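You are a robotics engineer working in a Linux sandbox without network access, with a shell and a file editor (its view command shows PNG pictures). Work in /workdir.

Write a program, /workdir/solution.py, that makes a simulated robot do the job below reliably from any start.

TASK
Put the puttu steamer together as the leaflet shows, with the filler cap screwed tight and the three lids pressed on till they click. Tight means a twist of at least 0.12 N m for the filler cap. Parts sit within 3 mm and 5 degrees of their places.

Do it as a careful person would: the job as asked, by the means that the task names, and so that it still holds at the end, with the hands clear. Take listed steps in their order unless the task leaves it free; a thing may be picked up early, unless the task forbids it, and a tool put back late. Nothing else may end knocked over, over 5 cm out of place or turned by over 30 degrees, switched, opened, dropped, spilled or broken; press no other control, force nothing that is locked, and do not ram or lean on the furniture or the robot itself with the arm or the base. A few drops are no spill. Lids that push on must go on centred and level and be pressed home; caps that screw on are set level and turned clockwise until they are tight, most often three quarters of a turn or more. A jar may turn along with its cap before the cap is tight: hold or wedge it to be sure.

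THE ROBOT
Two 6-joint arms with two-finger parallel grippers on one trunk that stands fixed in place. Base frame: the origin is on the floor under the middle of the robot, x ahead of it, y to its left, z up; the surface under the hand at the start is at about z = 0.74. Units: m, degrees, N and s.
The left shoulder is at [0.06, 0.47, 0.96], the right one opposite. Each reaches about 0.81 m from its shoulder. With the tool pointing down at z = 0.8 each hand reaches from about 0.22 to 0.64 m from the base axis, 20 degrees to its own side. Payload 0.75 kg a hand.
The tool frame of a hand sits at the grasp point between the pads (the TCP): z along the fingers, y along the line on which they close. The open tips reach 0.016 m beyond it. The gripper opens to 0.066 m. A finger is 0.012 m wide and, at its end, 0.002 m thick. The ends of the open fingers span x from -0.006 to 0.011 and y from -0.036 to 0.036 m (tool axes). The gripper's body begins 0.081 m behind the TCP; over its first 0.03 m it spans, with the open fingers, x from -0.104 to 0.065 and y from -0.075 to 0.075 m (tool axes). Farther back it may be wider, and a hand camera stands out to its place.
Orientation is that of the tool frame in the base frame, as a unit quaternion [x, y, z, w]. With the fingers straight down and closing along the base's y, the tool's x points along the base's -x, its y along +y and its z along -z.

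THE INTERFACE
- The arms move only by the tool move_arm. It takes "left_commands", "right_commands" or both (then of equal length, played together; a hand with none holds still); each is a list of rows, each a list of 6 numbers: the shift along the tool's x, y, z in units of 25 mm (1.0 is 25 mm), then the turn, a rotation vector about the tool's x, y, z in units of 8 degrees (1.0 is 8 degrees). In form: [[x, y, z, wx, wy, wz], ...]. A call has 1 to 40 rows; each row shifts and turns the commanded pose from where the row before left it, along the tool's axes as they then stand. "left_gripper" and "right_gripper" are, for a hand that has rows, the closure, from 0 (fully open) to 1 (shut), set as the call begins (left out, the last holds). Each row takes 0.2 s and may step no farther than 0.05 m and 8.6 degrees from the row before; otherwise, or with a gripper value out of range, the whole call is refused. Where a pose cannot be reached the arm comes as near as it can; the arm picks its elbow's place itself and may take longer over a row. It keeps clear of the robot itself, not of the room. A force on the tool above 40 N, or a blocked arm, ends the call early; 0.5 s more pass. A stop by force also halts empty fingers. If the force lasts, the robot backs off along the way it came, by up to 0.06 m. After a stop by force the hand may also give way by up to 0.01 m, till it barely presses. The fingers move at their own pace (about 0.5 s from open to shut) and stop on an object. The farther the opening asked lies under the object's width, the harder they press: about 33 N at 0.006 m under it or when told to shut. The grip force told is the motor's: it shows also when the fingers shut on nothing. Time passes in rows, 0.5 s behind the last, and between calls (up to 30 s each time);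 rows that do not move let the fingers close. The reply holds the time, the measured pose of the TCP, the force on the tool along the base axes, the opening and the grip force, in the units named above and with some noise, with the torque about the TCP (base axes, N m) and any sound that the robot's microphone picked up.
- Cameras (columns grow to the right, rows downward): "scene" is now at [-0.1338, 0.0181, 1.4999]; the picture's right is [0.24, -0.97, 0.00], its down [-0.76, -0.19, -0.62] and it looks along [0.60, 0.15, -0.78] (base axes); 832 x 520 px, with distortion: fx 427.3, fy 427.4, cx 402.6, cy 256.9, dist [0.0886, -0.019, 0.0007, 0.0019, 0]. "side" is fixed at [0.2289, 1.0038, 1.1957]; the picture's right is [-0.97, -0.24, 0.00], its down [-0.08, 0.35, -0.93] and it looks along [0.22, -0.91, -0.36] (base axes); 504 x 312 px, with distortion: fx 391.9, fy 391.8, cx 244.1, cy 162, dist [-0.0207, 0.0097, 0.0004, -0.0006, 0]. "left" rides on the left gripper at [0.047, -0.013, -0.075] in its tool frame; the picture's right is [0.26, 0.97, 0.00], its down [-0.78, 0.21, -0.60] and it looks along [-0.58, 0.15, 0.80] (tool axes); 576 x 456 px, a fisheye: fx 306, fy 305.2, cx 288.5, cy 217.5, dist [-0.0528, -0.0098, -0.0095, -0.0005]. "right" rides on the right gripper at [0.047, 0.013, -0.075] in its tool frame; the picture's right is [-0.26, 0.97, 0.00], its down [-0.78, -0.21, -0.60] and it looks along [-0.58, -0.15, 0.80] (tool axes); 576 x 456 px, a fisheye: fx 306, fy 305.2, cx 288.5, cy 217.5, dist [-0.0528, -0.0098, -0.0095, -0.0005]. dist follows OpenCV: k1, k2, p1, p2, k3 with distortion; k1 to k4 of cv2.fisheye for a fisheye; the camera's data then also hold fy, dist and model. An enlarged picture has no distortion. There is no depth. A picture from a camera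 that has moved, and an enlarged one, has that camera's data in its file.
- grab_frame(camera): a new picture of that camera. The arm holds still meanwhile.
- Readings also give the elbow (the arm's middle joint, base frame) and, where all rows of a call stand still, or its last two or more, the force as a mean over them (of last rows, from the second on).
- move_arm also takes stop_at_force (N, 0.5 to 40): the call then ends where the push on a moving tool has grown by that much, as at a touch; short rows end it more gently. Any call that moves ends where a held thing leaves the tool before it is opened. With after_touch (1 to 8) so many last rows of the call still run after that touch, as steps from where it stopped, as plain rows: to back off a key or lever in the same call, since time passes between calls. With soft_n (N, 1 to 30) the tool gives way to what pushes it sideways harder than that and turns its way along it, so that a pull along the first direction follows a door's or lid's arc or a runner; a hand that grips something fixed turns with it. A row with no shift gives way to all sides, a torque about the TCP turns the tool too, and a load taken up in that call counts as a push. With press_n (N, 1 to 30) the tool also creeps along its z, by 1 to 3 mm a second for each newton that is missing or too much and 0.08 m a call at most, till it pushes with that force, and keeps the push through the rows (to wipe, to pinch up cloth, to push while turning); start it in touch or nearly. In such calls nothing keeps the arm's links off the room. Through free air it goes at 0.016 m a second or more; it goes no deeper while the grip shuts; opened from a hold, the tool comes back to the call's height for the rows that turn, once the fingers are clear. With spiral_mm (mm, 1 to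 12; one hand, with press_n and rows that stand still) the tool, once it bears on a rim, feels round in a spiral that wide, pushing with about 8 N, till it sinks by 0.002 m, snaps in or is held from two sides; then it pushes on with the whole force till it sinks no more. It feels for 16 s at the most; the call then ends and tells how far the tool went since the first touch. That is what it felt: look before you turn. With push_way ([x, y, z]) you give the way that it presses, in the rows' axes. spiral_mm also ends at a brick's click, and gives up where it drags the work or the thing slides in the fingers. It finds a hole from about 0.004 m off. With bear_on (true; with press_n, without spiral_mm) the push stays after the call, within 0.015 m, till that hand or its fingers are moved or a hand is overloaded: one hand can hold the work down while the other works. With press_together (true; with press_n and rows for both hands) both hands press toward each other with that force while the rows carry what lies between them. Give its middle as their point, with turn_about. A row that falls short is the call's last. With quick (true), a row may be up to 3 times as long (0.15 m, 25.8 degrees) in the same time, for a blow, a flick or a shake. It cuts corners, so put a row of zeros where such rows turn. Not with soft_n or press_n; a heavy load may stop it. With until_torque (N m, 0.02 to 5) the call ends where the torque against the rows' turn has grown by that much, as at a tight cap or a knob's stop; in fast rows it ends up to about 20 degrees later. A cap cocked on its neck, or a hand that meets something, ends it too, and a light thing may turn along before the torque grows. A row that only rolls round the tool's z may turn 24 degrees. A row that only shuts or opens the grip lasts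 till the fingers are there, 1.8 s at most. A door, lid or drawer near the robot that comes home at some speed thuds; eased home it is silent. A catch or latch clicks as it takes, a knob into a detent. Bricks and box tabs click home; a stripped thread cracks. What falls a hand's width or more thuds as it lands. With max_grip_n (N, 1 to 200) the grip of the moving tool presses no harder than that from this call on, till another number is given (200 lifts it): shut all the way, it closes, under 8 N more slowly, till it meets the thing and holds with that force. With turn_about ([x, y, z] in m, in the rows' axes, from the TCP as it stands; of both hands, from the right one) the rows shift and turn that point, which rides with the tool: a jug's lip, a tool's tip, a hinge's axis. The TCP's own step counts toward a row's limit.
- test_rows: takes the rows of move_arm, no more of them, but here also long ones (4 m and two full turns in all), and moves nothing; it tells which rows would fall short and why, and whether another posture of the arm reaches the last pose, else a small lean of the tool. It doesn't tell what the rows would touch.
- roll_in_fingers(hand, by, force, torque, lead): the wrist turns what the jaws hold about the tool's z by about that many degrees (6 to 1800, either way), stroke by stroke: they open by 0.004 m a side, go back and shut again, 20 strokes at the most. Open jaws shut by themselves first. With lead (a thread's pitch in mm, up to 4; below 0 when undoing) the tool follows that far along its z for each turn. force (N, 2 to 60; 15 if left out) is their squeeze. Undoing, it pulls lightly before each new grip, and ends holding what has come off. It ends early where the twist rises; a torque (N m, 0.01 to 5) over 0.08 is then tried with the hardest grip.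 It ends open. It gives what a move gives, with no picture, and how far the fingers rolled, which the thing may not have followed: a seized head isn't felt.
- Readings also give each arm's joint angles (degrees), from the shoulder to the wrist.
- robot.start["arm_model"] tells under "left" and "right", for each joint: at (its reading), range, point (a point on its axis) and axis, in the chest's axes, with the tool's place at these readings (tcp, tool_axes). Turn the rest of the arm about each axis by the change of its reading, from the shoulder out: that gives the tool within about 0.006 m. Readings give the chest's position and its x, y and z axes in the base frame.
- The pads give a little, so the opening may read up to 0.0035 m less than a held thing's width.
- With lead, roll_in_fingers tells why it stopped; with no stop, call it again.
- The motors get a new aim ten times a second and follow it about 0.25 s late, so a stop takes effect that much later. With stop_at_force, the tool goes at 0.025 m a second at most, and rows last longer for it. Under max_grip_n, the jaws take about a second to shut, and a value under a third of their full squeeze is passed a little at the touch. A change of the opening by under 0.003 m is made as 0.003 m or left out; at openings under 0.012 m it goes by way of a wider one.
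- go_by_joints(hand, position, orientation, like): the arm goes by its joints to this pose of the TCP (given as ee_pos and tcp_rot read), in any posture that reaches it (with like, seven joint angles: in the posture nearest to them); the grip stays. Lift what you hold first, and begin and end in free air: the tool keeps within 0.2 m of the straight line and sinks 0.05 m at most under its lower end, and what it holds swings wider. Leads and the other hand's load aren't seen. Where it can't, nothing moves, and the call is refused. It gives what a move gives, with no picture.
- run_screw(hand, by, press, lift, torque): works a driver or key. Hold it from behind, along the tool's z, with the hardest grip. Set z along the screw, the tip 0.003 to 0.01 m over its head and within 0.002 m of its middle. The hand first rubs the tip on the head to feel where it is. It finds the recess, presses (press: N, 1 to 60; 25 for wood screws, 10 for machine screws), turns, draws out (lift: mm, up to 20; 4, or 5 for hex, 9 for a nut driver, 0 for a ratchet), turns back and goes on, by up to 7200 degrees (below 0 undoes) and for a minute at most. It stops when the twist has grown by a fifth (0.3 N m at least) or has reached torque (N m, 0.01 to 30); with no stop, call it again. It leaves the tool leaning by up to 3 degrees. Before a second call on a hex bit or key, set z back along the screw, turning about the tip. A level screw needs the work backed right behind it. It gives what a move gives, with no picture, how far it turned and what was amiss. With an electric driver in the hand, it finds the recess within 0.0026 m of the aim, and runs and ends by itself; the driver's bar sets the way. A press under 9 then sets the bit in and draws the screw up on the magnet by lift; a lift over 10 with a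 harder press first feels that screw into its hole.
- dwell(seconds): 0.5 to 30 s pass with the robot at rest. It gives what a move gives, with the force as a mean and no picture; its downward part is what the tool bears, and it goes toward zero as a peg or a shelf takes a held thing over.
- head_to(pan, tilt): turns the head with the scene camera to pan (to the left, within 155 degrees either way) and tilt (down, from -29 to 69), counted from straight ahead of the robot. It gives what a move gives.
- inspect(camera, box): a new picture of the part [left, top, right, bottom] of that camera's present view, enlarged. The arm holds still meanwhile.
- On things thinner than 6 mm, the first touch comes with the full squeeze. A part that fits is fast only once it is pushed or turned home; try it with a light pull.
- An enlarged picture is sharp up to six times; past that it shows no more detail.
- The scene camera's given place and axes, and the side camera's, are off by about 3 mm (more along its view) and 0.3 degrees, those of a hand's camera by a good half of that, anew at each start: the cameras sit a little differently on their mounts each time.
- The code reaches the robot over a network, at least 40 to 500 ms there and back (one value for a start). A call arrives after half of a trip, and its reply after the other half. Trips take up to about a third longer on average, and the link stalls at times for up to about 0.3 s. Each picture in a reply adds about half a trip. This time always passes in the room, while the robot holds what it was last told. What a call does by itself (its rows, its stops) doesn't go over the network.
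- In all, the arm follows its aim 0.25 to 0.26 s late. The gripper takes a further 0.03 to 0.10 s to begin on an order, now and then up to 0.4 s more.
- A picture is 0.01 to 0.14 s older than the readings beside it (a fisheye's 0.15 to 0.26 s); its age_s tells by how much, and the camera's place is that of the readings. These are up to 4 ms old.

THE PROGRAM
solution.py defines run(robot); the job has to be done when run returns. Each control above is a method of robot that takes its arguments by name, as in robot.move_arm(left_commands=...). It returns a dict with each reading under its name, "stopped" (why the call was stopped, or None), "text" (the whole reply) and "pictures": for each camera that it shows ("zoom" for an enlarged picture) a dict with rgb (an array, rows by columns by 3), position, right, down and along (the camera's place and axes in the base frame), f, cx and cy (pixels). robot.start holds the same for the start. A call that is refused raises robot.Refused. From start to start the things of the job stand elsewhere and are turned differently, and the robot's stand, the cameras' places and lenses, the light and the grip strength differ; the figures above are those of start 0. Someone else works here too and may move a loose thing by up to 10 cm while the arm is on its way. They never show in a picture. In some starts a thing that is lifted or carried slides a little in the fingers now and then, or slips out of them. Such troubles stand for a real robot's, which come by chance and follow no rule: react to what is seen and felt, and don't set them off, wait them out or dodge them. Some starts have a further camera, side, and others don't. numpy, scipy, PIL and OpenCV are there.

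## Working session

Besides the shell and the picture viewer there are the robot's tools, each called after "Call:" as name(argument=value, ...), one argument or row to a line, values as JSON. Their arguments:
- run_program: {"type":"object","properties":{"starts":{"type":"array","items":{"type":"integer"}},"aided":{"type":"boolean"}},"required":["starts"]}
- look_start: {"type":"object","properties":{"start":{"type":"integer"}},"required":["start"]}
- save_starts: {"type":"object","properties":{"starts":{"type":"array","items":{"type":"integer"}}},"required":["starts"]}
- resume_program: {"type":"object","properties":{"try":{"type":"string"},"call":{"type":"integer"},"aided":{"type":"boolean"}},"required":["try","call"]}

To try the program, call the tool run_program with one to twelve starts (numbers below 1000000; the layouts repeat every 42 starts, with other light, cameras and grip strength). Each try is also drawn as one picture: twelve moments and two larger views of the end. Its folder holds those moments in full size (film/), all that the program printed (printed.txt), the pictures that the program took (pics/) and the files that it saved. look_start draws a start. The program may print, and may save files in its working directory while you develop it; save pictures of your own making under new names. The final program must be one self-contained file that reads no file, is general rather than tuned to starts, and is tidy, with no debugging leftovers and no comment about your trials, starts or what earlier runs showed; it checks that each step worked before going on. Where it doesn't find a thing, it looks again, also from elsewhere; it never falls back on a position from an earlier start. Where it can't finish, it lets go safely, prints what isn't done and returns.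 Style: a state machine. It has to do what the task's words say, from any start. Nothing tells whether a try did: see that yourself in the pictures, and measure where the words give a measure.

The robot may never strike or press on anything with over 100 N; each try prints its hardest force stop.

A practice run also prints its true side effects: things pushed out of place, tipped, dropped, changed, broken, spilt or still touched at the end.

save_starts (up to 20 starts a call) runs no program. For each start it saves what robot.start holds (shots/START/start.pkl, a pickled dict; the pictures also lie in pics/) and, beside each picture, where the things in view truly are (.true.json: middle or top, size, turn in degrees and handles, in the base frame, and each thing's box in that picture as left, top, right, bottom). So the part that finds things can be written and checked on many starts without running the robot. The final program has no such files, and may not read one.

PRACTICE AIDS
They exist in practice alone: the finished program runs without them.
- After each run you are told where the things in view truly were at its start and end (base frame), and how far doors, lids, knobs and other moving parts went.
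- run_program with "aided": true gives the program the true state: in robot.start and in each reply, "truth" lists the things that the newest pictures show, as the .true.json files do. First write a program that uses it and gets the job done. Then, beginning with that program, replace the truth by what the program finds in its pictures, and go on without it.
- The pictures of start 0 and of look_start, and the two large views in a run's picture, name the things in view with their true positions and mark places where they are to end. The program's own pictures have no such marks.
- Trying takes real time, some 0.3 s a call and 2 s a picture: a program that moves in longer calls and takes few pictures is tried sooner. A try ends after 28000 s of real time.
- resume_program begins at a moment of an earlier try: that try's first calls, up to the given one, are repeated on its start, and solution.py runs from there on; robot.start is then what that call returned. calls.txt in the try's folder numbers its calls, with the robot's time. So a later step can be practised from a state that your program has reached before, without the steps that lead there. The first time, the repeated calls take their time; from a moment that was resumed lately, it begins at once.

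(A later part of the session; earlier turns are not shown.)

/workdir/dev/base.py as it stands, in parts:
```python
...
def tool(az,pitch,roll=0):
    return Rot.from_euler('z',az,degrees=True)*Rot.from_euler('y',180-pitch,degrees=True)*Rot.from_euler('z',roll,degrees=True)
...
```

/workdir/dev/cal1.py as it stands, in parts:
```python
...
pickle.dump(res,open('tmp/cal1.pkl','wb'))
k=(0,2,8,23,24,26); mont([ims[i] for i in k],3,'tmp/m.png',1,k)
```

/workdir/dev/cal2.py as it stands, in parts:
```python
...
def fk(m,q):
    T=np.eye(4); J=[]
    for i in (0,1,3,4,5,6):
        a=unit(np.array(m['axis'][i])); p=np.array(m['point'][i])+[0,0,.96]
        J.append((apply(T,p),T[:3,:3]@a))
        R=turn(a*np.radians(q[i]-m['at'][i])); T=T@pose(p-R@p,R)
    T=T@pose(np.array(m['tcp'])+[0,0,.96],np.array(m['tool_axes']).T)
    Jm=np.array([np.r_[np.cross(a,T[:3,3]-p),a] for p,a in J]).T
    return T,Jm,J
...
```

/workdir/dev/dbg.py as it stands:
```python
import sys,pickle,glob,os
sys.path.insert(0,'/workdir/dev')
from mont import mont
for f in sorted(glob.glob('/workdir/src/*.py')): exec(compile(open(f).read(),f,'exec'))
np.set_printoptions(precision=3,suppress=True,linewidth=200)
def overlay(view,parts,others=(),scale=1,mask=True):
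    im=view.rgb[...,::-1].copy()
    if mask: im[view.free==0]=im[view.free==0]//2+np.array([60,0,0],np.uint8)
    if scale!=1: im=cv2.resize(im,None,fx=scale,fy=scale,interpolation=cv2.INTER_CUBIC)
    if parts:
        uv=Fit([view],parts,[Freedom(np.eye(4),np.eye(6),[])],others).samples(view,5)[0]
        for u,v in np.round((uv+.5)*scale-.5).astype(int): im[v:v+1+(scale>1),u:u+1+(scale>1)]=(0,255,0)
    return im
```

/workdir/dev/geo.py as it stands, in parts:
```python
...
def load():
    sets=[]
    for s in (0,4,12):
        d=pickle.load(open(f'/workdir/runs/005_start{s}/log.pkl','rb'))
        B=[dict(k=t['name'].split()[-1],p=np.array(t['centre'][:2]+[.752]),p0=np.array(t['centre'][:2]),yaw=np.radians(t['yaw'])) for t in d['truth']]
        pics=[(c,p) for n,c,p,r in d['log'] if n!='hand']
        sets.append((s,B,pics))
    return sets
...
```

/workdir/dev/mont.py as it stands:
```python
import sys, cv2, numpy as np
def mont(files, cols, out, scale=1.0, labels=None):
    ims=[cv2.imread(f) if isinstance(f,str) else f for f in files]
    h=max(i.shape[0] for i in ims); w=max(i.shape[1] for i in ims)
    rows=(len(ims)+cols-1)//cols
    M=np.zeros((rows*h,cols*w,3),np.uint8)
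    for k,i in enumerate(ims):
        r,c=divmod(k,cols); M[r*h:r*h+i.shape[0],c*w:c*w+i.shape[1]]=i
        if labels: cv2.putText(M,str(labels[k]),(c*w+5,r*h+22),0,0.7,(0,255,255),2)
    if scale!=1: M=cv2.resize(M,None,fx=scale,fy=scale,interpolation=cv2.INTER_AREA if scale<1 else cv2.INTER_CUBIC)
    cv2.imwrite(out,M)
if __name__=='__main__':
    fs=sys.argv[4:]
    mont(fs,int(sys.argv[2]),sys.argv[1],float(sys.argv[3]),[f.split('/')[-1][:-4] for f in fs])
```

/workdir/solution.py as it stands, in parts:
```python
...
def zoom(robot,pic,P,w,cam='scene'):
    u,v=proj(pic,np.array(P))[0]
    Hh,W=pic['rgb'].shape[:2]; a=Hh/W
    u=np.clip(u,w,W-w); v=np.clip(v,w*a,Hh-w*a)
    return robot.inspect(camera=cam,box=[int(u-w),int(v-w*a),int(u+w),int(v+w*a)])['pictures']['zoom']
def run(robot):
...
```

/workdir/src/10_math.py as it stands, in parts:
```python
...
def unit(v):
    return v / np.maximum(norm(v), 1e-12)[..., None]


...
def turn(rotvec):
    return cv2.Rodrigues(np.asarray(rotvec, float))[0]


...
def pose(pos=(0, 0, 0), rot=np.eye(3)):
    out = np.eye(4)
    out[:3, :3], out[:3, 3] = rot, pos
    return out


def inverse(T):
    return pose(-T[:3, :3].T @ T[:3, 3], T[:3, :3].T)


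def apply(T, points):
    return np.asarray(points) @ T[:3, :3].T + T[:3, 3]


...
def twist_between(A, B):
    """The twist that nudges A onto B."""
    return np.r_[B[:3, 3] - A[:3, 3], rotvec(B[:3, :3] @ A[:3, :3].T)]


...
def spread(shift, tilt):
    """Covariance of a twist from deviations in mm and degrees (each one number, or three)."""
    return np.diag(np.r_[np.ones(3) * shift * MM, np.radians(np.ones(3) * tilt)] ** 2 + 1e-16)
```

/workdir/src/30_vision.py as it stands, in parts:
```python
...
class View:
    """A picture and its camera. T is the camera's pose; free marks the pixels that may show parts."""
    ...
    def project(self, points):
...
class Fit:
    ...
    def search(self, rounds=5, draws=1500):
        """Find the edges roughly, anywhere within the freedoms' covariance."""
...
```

```bash
cd /workdir; cat > dev/cal3.py <<'E'
exec(open('/workdir/dev/cal2.py').read().split('for s in (0,4,12)')[0])
for s in (0,4,12):
    m=pickle.load(open(f'shots/{s}/start.pkl','rb'))['arm_model']
    for h in ('left','right'):
        rs=[r for r in res if r['s']==s and r['h']==h]
        A=[];Y=[];W=[]
        for r in rs:
            T,J,JJ=fk(m[h],r['r'][h+'_joint angles']); R=T[:3,:3]
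            ms=[(JJ[2][0],.9,1),(JJ[3][0],.7,2),(JJ[4][0],.3,3),(T[:3,3]-.12*T[:3,2],.9,5)]
            G=np.array([sum(np.cross(p-JJ[j][0],[0,0,-9.8*w])@JJ[j][1] for p,w,k in ms if j<=k) for j in range(6)])
            Y.append(twist_between(r['T'],r['Tt']))
            A.append(np.c_[J,(J*G)[:,1:5],np.kron(np.eye(2),R)]); W.append(np.linalg.inv(r['cov']+spread(.3,.08)))
        sd=np.r_[np.radians([3]*6),np.radians([.1,.1,1,1]),[.002]*3,np.radians([.2]*3)]
        w=np.ones(len(rs))
        for it in range(8):
            x=np.linalg.solve(sum(k*a.T@ww@a for k,a,ww in zip(w,A,W))+np.diag(sd**-2),sum(k*a.T@ww@y for k,a,ww,y in zip(w,A,W,Y)))
            E=np.array([y-a@x for a,y in zip(A,Y)]); c=np.array([e@ww@e for e,ww in zip(E,W)]); w=1/(1+c/10)**2
        print(s,h,'q',np.degrees(x[:6]).round(2),'g',np.degrees(x[6:10]).round(2),'m',(x[10:13]*1000).round(1),np.degrees(x[13:]).round(2),'res',np.r_[E[c<20,:3].std(0)*1000,np.degrees(E[c<20,3:].std(0))].round(2))
        for r,e,cc in zip(rs,E,c):
            if cc>20: print('   out',r['i'],r['n'],round(r['m'],2),np.r_[e[:3]*1000,np.degrees(e[3:])].round(1))
E
python3 dev/cal3.py; python3 - <<'E'
import re,numpy as np
# joint lag = commanded - measured joint angles, from the clean moves
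exec(open('/workdir/dev/dbg.py').read())
from base import tool
def ik(h,p,R):
    sh=np.array([.06,.47*(1 if h=='left' else -1),.96]); w=p-.1997*R[:,2]-sh
    az=np.arctan2(w[1],w[0]); r=np.hypot(w[0],w[1]); d=np.hypot(r,w[2]); a,b=.3059,.3
    el=np.arccos((d*d-a*a-b*b)/(2*a*b)); s=np.arctan2(r,w[2])-np.arctan2(b*np.sin(el),a+b*np.cos(el))
    return np.degrees([az,s,el])
for f in ('005_start0','005_start4','005_start12'):
    prev=None
    L=open(f'/workdir/runs/{f}/printed.txt').read().splitlines()
    for i,l in enumerate(L):
        if not(i in (0,2,3) or i>=len(L)-7): continue
        m=re.search(r'cmd \[(.*?)\] err mm \[(.*?)\] deg \[(.*?)\].*q \[(.*?)\]',l)
        p,e,d=[np.array(m[k].split(),float) for k in (1,2,3)]; q=np.array(eval(m[4]))
        if f!='005_start0' or i<len(L)-7: continue
        R=[tool(45,0),tool(45,0),tool(55,20),tool(40,20),tool(40,30),tool(40,30,160),tool(30,0,90)][i-len(L)+7].as_matrix()
        qc=ik('right',p,R); qm=ik('right',p+e/1000,turn(np.radians(d))@R)
        print(qm.round(1),q[[0,1,3]],'moved',None if prev is None else (qm-prev).round(1),'cmd-meas',(qc-qm).round(2)); prev=qm
E
```

```text
0 left q [-1.47  0.28 -0.61  3.61  1.27  2.55] g [-0.01 -0.01 -0.45  0.28] m [ 2.   0.8 -0.2] [-0.25 -0.06 -0.01] res [0.37 0.43 0.14 0.08 0.07 0.05]
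   out 2 877 0.9 [ 0.4 -0.4  0.   0.   0.2  0.4]
   out 15 647 0.91 [ 1.5  0.1  0.3  0.3 -0.1  0. ]
   out 16 651 0.91 [ 1.6  0.2  0.3  0.3 -0.1  0. ]
   out 17 651 0.93 [ 1.1  0.6 -0.1  0.3 -0.1 -0. ]
0 right q [-0.19  0.32  0.1  -0.19  0.4  -1.26] g [-0.02 -0.05 -0.1  -0.23] m [0.7 1.1 0.5] [-0.04  0.19 -0.01] res [0.32 0.2  0.29 0.07 0.12 0.07]
4 left q [ 0.25 -0.54  0.74 -0.29 -0.78 -1.55] g [ 0.01 -0.02  0.41  0.76] m [-0.5 -0.8 -0.1] [-0.07  0.07  0.01] res [0.36 0.34 0.39 0.09 0.06 0.13]
   out 0 530 0.94 [-3.3  3.8  3.4 -0.2 -0.4 -0. ]
   out 1 480 0.93 [ 1.9  0.8  7.2 -0.1 -0.4 -0.1]
   out 2 1006 0.93 [ 2.5  0.4  0.7  0.  -0.3  0.4]
   out 3 805 0.95 [ 1.6 -0.6  0.5 -0.1 -0.1  0.9]
   out 4 806 0.95 [ 1.  -0.6  0.4 -0.  -0.2  0.5]
   out 5 1103 0.94 [ 1.4 -0.4 -0.3 -0.1 -0.1 -1.1]
   out 6 953 0.94 [ 0.9 -0.8 -0.7 -1.7 -0.3  0.5]
   out 7 834 0.95 [ 0.3  1.2  0.  -0.  -0.1  0.3]
   out 11 599 0.97 [ 4.9  1.4  1.4  0.4  0.4 -0.3]
   out 12 675 0.96 [-0.2 -0.7 -0.6 -0.3 -0.9 -0.4]
   out 13 692 0.97 [ 0.6 -0.4 -5.3  0.3  1.5  0.6]
   out 15 763 0.95 [ 0.4 -0.1  0.1 -0.3  0.5 -0.9]
   out 17 764 0.95 [ 0.1  0.1  0.4 -0.3  0.4 -1. ]
   out 18 894 0.94 [ 1.8 -1.7  2.6  0.7  0.2  1.4]
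   out 20 697 0.98 [ 6.2  3.9  0.2 -0.1 -0.8 -0.2]
4 right q [-1.15 -0.81  0.79  3.22 -0.12  0.55] g [-0.    0.01 -0.    0.13] m [ 1.8  1.2 -0.2] [0.08 0.22 0.  ] res [0.06 0.   0.17 0.02 0.06 0.07]
   out 21 589 0.93 [ 3.  -4.6  2.6  0.1 -0.6 -1. ]
   out 22 621 0.91 [ 5.1  0.5  4.2 -0.  -0.4 -0.3]
   out 23 649 0.92 [ 3.  -2.3  1.6  0.1 -0.  -0.7]
   out 24 905 0.95 [ 0.6  4.   0.4  0.2 -0.3  0.2]
   out 27 276 0.94 [ 3.8  0.1  0.5  0.4 -0.8 -1.3]
12 left q [-1.11 -0.63  0.25  2.99 -0.31 -3.68] g [0.02 0.01 0.03 0.11] m [ 1.3  0.3 -1.5] [-0.24 -0.08  0.02] res [0.25 0.36 0.3  0.09 0.07 0.05]
   out 6 960 0.94 [-0.4 -0.9 -0.4 -0.3  0.1 -0. ]
12 right q [-0.75 -0.21  0.03  1.15  0.29 -1.74] g [-0.02  0.   -0.04  0.64] m [ 3.2  1.2 -1.6] [-0.06  0.09 -0.01] res [0.59 0.22 0.27 0.06 0.14 0.04]
   out 23 880 0.91 [-0.6 -1.6 -0.3 -0.1  0.1 -0. ]
   out 26 797 0.96 [ 0.1 -0.5 -0.3  0.   0.3  0.3]
[46.7 27.5 72.2] [46.7 16.3 83.3] moved None cmd-meas [ 0.19  0.35 -0.36]
[46.7 33.5 82.1] [46.7 22.3 93.4] moved [0.  6.  9.9] cmd-meas [0.19 0.37 0.61]
[57.7 42.1 67.1] [57.7 30.9 78.3] moved [ 11.    8.7 -15. ] cmd-meas [ 0.09  0.19 -0.31]
[44.  36.4 67.5] [44.  25.1 78.7] moved [-13.7  -5.7   0.3] cmd-meas [ 0.   -1.27 -0.55]
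[38.4 39.  59.6] [38.4 27.8 70.9] moved [-5.6  2.6 -7.9] cmd-meas [ 0.13  0.25 -0.48]
[38.5 39.4 59.1] [38.5 28.1 70.3] moved [ 0.1  0.3 -0.5] cmd-meas [ 0.02 -0.09  0.04]
[34.5 36.5 60.2] [34.6 25.3 71.3] moved [-4.  -2.9  1.1] cmd-meas [ 0.15 -1.43  0.58]
```

```bash
cd /workdir; cat > dev/cal4.py <<'E'
exec(open('/workdir/dev/cal2.py').read().split('for s in (0,4,12)')[0])
for s in (4,12):
    m=pickle.load(open(f'shots/{s}/start.pkl','rb'))['arm_model']
    for h in ('left',):
        rs=[r for r in res if r['s']==s and r['h']==h]; prev=None
        for r in rs:
            q=np.array(r['r'][h+'_joint angles'])
            T,J,JJ=fk(m[h],q); R=T[:3,:3]
            ms=[(JJ[2][0],.9,1),(JJ[3][0],.7,2),(JJ[4][0],.3,3),(T[:3,3]-.12*T[:3,2]-.012*T[:3,0],.9,5)]
            G=np.array([sum(np.cross(p-JJ[j][0],[0,0,-9.8*w])@JJ[j][1] for p,w,k in ms if j<=k) for j in range(6)])
            y=twist_between(r['T'],r['Tt'])-np.r_[R@([.0005,0,0] if s==4 else [.0013,.0003,-.0015]),R@np.radians([0,0,0] if s==4 else [-.24,-.08,0])]
            q=q[[0,1,3,4,5,6]]
            print(s,r['i'],'dq',np.degrees(np.linalg.solve(J,y)).round(2),'moved',None if prev is None else (q-prev).round(0).astype(int),'G',G[3:5].round(2),r['r']['t']); prev=q
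E
python3 dev/cal4.py | head -32
```

```text
4 0 dq [-0.11 -1.31  1.31 -0.26 -0.91 -1.95] moved None G [0.01 0.1 ] 10.7
4 1 dq [ 0.21 -0.72 -0.38 -0.36  0.22 -1.65] moved [  0   6  10   0 -16   0] G [0.01 0.11] 12.1
4 2 dq [ 0.38 -0.34  0.35 -0.47 -0.87 -0.93] moved [  0   0   1   0  -1 -80] G [-0.1   0.03] 15.4
4 3 dq [ 0.22 -0.54  0.76 -0.17 -1.01 -0.75] moved [  0   0   0   0   0 -80] G [-0.05 -0.09] 18.4
4 4 dq [ 0.2  -0.59  0.83 -0.24 -1.01 -1.09] moved [  0   0   0   0   0 -24] G [-0.01 -0.11] 19.9
4 5 dq [ 0.4  -0.43  0.71 -0.29 -1.04 -2.49] moved [ 0  0 -2  0  3 79] G [-0.1  -0.03] 22.9
4 6 dq [-0.2  -0.83  1.14  1.25 -1.89 -1.79] moved [  8   3  -5 -18   9  14] G [ 0.1 -0.1] 24.2
4 7 dq [-0.03 -0.68  0.97 -0.14 -1.07 -1.46] moved [  0   0   0   0   0 -93] G [ 0.2  -0.22] 27.7
4 8 dq [ 0.17 -0.68  1.02 -0.17 -0.83 -1.43] moved [ 0  0 -1 -1 -1  0] G [ 0.21 -0.21] 28.5
4 9 dq [ 0.21 -0.66  0.98 -0.19 -1.06 -1.58] moved [ 2  0 -7  0  8  0] G [ 0.22 -0.21] 29.8
4 10 dq [ 0.17 -0.7   0.99 -0.2  -1.02 -1.61] moved [0 0 0 0 0 0] G [ 0.22 -0.21] 30.6
4 11 dq [-0.29  0.02 -0.33 -0.37 -0.15 -2.6 ] moved [15 -8 19  2 -5 28] G [ 0.14 -0.26] 32.3
4 12 dq [ 0.48 -1.29  1.77 -0.51 -2.32 -1.53] moved [ -5  13 -18  10  24  -5] G [ 0.03 -0.46] 33.8
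4 13 dq [-0.16  0.52  0.26  0.57 -0.22 -1.66] moved [  9 -14   1  -9  -6   4] G [ 0.13 -0.26] 35.2
4 14 dq [ 0.35 -0.59  1.03 -0.38 -1.24 -1.58] moved [ -4  14 -25   9  28  -2] G [ 0.01 -0.44] 36.8
4 15 dq [ 0.31  0.08 -0.01 -0.31 -0.69 -2.58] moved [  0   0   0   0   0 160] G [ 0.09 -0.28] 42.0
4 16 dq [ 0.34 -0.    0.13 -0.33 -0.8  -1.63] moved [0 0 0 0 0 0] G [ 0.09 -0.28] 42.9
4 17 dq [ 0.34 -0.07  0.17 -0.4  -0.82 -2.64] moved [0 0 0 0 0 5] G [ 0.09 -0.28] 43.8
4 18 dq [ 0.58  0.48 -1.03 -0.32  0.99 -0.25] moved [  0 -11  38 -12 -47 -71] G [ 0.12 -0.09] 46.9
4 19 dq [ 0.02 -0.7   0.94 -0.02 -1.02 -1.71] moved [ -26    1   -2   -6    1 -117] G [ 0.26 -0.25] 50.4
4 20 dq [-0.49 -0.44  0.24 -0.67 -1.71 -2.19] moved [ 8 -2  6  4  8  8] G [ 0.2  -0.38] 51.6
12 0 dq [-1.21 -0.61  0.51  3.12 -0.42 -3.82] moved None G [0.01 0.1 ] 13.8
12 1 dq [-1.22 -0.5   0.27  3.17 -0.23 -3.96] moved [  0   5  10   0 -16   0] G [0.01 0.11] 15.5
12 2 dq [-1.12 -0.44  0.26  3.03 -0.22 -3.66] moved [  0   0   0   0   0 -80] G [-0.1   0.03] 18.8
12 3 dq [-1.21 -0.42  0.27  3.16 -0.27 -3.87] moved [  0   0   0   0   0 -80] G [-0.05 -0.09] 22.2
12 4 dq [-1.11 -0.34  0.19  2.99 -0.2  -3.7 ] moved [  0   0   0   0   0 -23] G [-0.01 -0.1 ] 24.1
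12 5 dq [-1.1  -0.33  0.17  3.02 -0.19 -3.7 ] moved [ 0  0 -2  0  3 78] G [-0.1  -0.03] 27.4
12 6 dq [-1.12 -0.47  0.36  3.31 -0.43 -3.8 ] moved [  8   3  -5 -18   9  13] G [ 0.11 -0.1 ] 29.0
12 7 dq [-1.19 -0.46  0.34  3.12 -0.43 -3.77] moved [  0   0   0   0   0 -92] G [ 0.21 -0.21] 32.8
12 8 dq [-1.13 -0.5   0.42  3.04 -0.45 -3.75] moved [ 0  0 -1  0  0  0] G [ 0.21 -0.2 ] 33.9
12 9 dq [-1.21 -0.6   0.5   3.07 -0.54 -3.77] moved [ 2  0 -8  0  9  0] G [ 0.21 -0.21] 35.4
12 10 dq [-1.21 -0.62  0.51  3.09 -0.54 -3.76] moved [0 0 0 0 0 0] G [ 0.21 -0.21] 36.6
```

```bash
cd /workdir
cat > dev/fing.py <<'E'
exec(open('/workdir/dev/dbg.py').read())
acc={'left':[], 'right':[]}; M={}
for s in range(40):
    d=pickle.load(open(f'shots/{s}/start.pkl','rb'))
    for h in acc:
        v=View(d['pictures'][h]); m=d['arm_model'][h]
        T=pose(np.array(m['tcp'])+d['chest position'],Rotation.from_matrix(np.array(m['tool_axes']).T).as_matrix())
        M.setdefault(h,[]).append(inverse(T)@v.T)
        g=v.rgb.astype(np.float32).mean(2); acc[h].append(g)
for h in acc:
    print(h,np.mean(M[h],0).round(5),np.std(M[h],0).max())
ims=[cv2.cvtColor(np.clip(np.mean([np.clip((g-40)/30,0,1) for g in acc[h]],0)*255,0,255).astype(np.uint8),cv2.COLOR_GRAY2BGR) for h in acc]
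d=pickle.load(open(f'shots/7/start.pkl','rb'))
ims+= [np.clip((d['pictures'][h]['rgb'][...,::-1]/255.)**.5*300,0,255).astype(np.uint8) for h in acc]
for im in ims:
    for x in range(0,576,50): cv2.line(im,(x,0),(x,6),(0,0,255)); cv2.putText(im,str(x),(x,16),0,.35,(0,0,255))
    for y in range(0,456,50): cv2.line(im,(0,y),(6,y),(0,0,255)); cv2.putText(im,str(y),(8,y+3),0,.35,(0,0,255))
mont(ims,2,'tmp/m.png',1.3)
# leaflet
def ray(v,uv):
    from scipy.optimize import least_squares
    r=least_squares(lambda x:v.project(apply(v.T,np.r_[x,1]))-uv,[0,0]).x; return v.T[:3,:3]@unit(np.r_[r,1])
d=pickle.load(open(f'shots/0/start.pkl','rb')); a,b=View(d['pictures']['scene']),View(d['pictures']['side'])
for ua,ub in (((322,61),(33,115)),((507,84),(122,83))):
    ra,rb=ray(a,np.array(ua)),ray(b,np.array(ub)); t=np.linalg.lstsq(np.c_[ra,-rb],b.eye-a.eye,rcond=None)[0]; print('top',a.eye+t[0]*ra,b.eye+t[1]*rb)
for ua in ((478,219),(317,190)):
    r=ray(a,np.array(ua)); print('foot',a.eye+r*(.742-a.eye[2])/r[2])
for ua in ((633,400),(626,253),(272,193),(205,283)):
    r=ray(a,np.array(ua)); print('board',a.eye+r*(.752-a.eye[2])/r[2])
E
python3 dev/fing.py
```

```text
left [[ 0.256 -0.776 -0.577  0.047]
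 [ 0.967  0.205  0.153 -0.012]
 [ 0.    -0.597  0.802 -0.074]
 [ 0.     0.     0.     1.   ]] 0.0010797643933415702
right [[-0.256 -0.776 -0.577  0.047]
 [ 0.967 -0.205 -0.153  0.013]
 [ 0.    -0.597  0.802 -0.075]
 [ 0.     0.     0.     1.   ]] 0.001100992723301875
top [0.751 0.424 1.004] [0.76  0.427 1.023]
top [0.803 0.009 0.976] [0.822 0.014 1.01 ]
foot [0.605 0.013 0.742]
foot [0.608 0.428 0.742]
board [ 0.231 -0.299  0.752]
board [ 0.569 -0.313  0.752]
board [0.56  0.527 0.752]
board [0.273 0.546 0.752]
```

View /workdir/tmp/m.png

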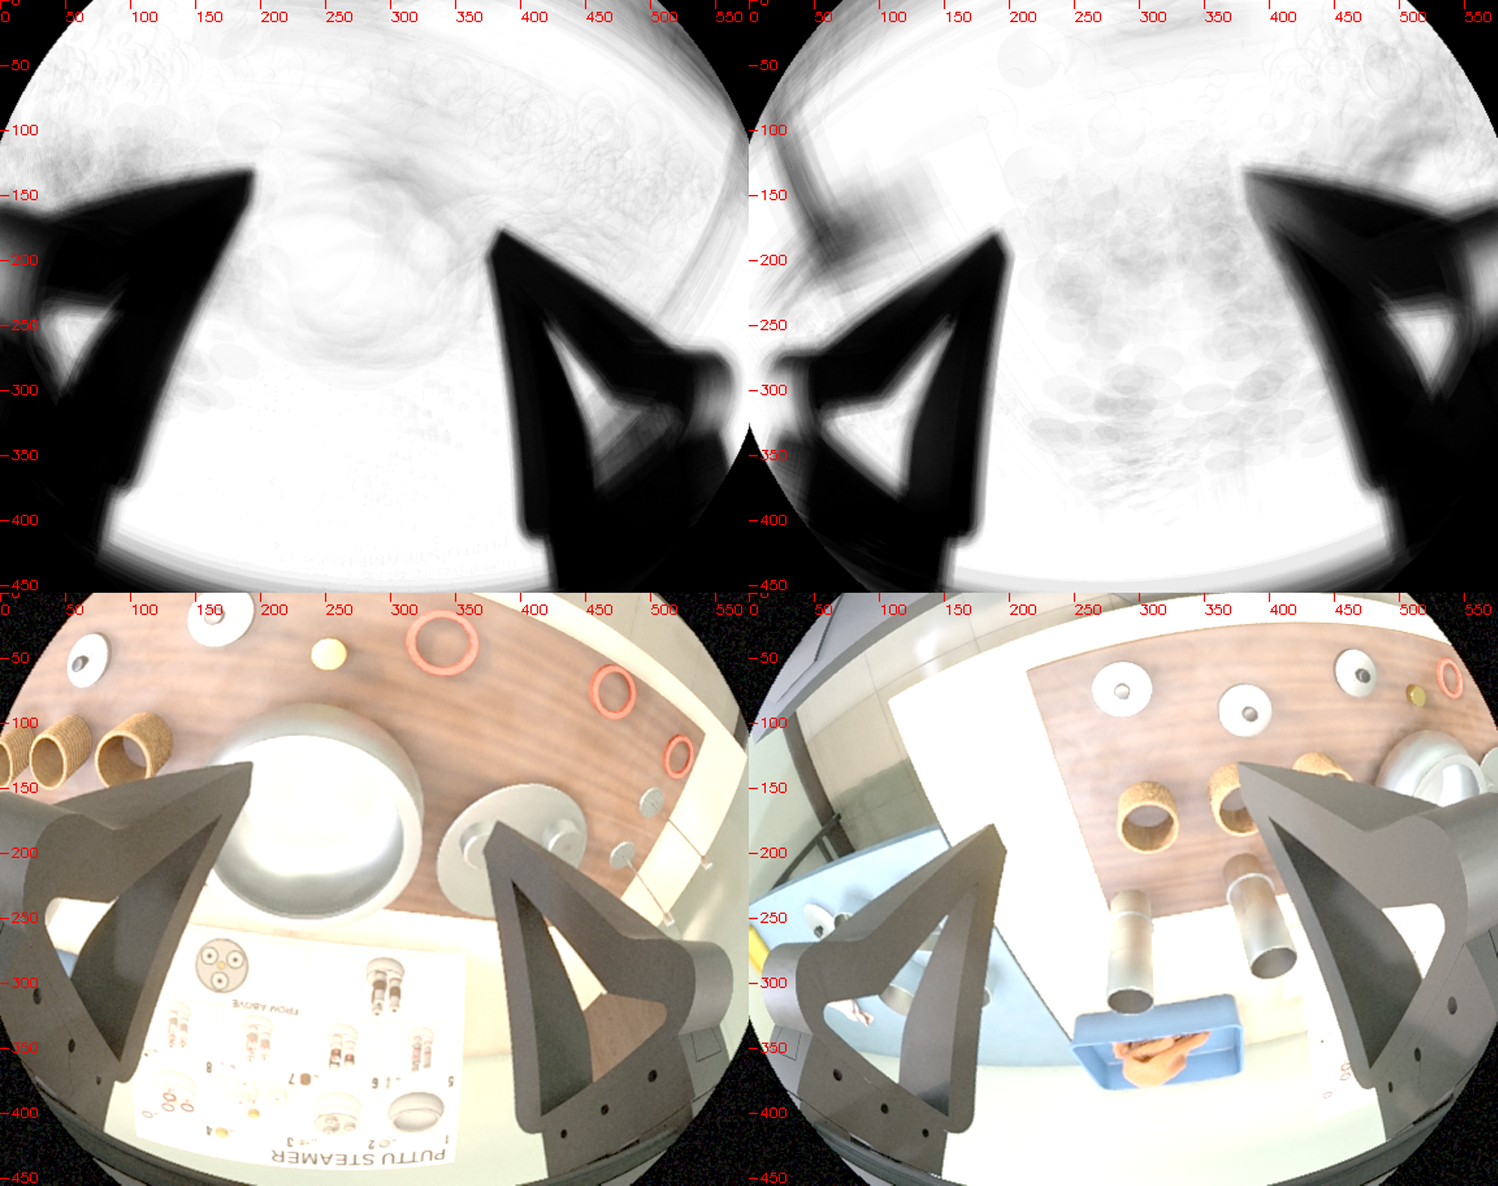

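```bash
cd /workdir; ls; ls src dev runs tmp; wc -l src/* dev/*.py
```

```text
dev
pics
runs
shots
solution.py
src
start0
tmp
dev:
base.py
cal1.py
cal2.py
cal3.py
cal4.py
dbg.py
e1.py
e2.py
fing.py
geo.py
mont.py

runs:
003_start0
004_start0
005_start0
005_start12
005_start4

src:
10_math.py
20_parts.py
30_vision.py

tmp:
cal1.pkl
geo.pkl
geo_0_0_scene.png
geo_0_10_scene.png
geo_0_11_side.png
geo_0_12_scene.png
geo_0_13_side.png
geo_0_14_scene.png
geo_0_15_side.png
geo_0_1_side.png
geo_0_2_scene.png
geo_0_3_side.png
geo_0_4_scene.png
geo_0_5_side.png
geo_0_6_scene.png
geo_0_7_side.png
geo_0_8_scene.png
geo_0_9_side.png
geo_12_32_scene.png
geo_12_33_side.png
geo_12_34_scene.png
geo_12_35_side.png
geo_12_36_scene.png
geo_12_37_side.png
geo_12_38_scene.png
geo_12_39_side.png
geo_12_40_scene.png
geo_12_41_side.png
geo_12_42_scene.png
geo_12_43_side.png
geo_12_44_scene.png
geo_12_45_side.png
geo_12_46_scene.png
geo_12_47_side.png
geo_4_16_scene.png
geo_4_17_side.png
geo_4_18_scene.png
geo_4_19_side.png
geo_4_20_scene.png
geo_4_21_side.png
geo_4_22_scene.png
geo_4_23_side.png
geo_4_24_scene.png
geo_4_25_side.png
geo_4_26_scene.png
geo_4_27_side.png
geo_4_28_scene.png
geo_4_29_side.png
geo_4_30_scene.png
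geo_4_31_side.png
m.png
m2.png
   83 src/10_math.py
  112 src/20_parts.py
  197 src/30_vision.py
   46 dev/base.py
   28 dev/cal1.py
   32 dev/cal2.py
   20 dev/cal3.py
   13 dev/cal4.py
   13 dev/dbg.py
   19 dev/e1.py
   50 dev/e2.py
   29 dev/fing.py
  146 dev/geo.py
   14 dev/mont.py
  802 total
```

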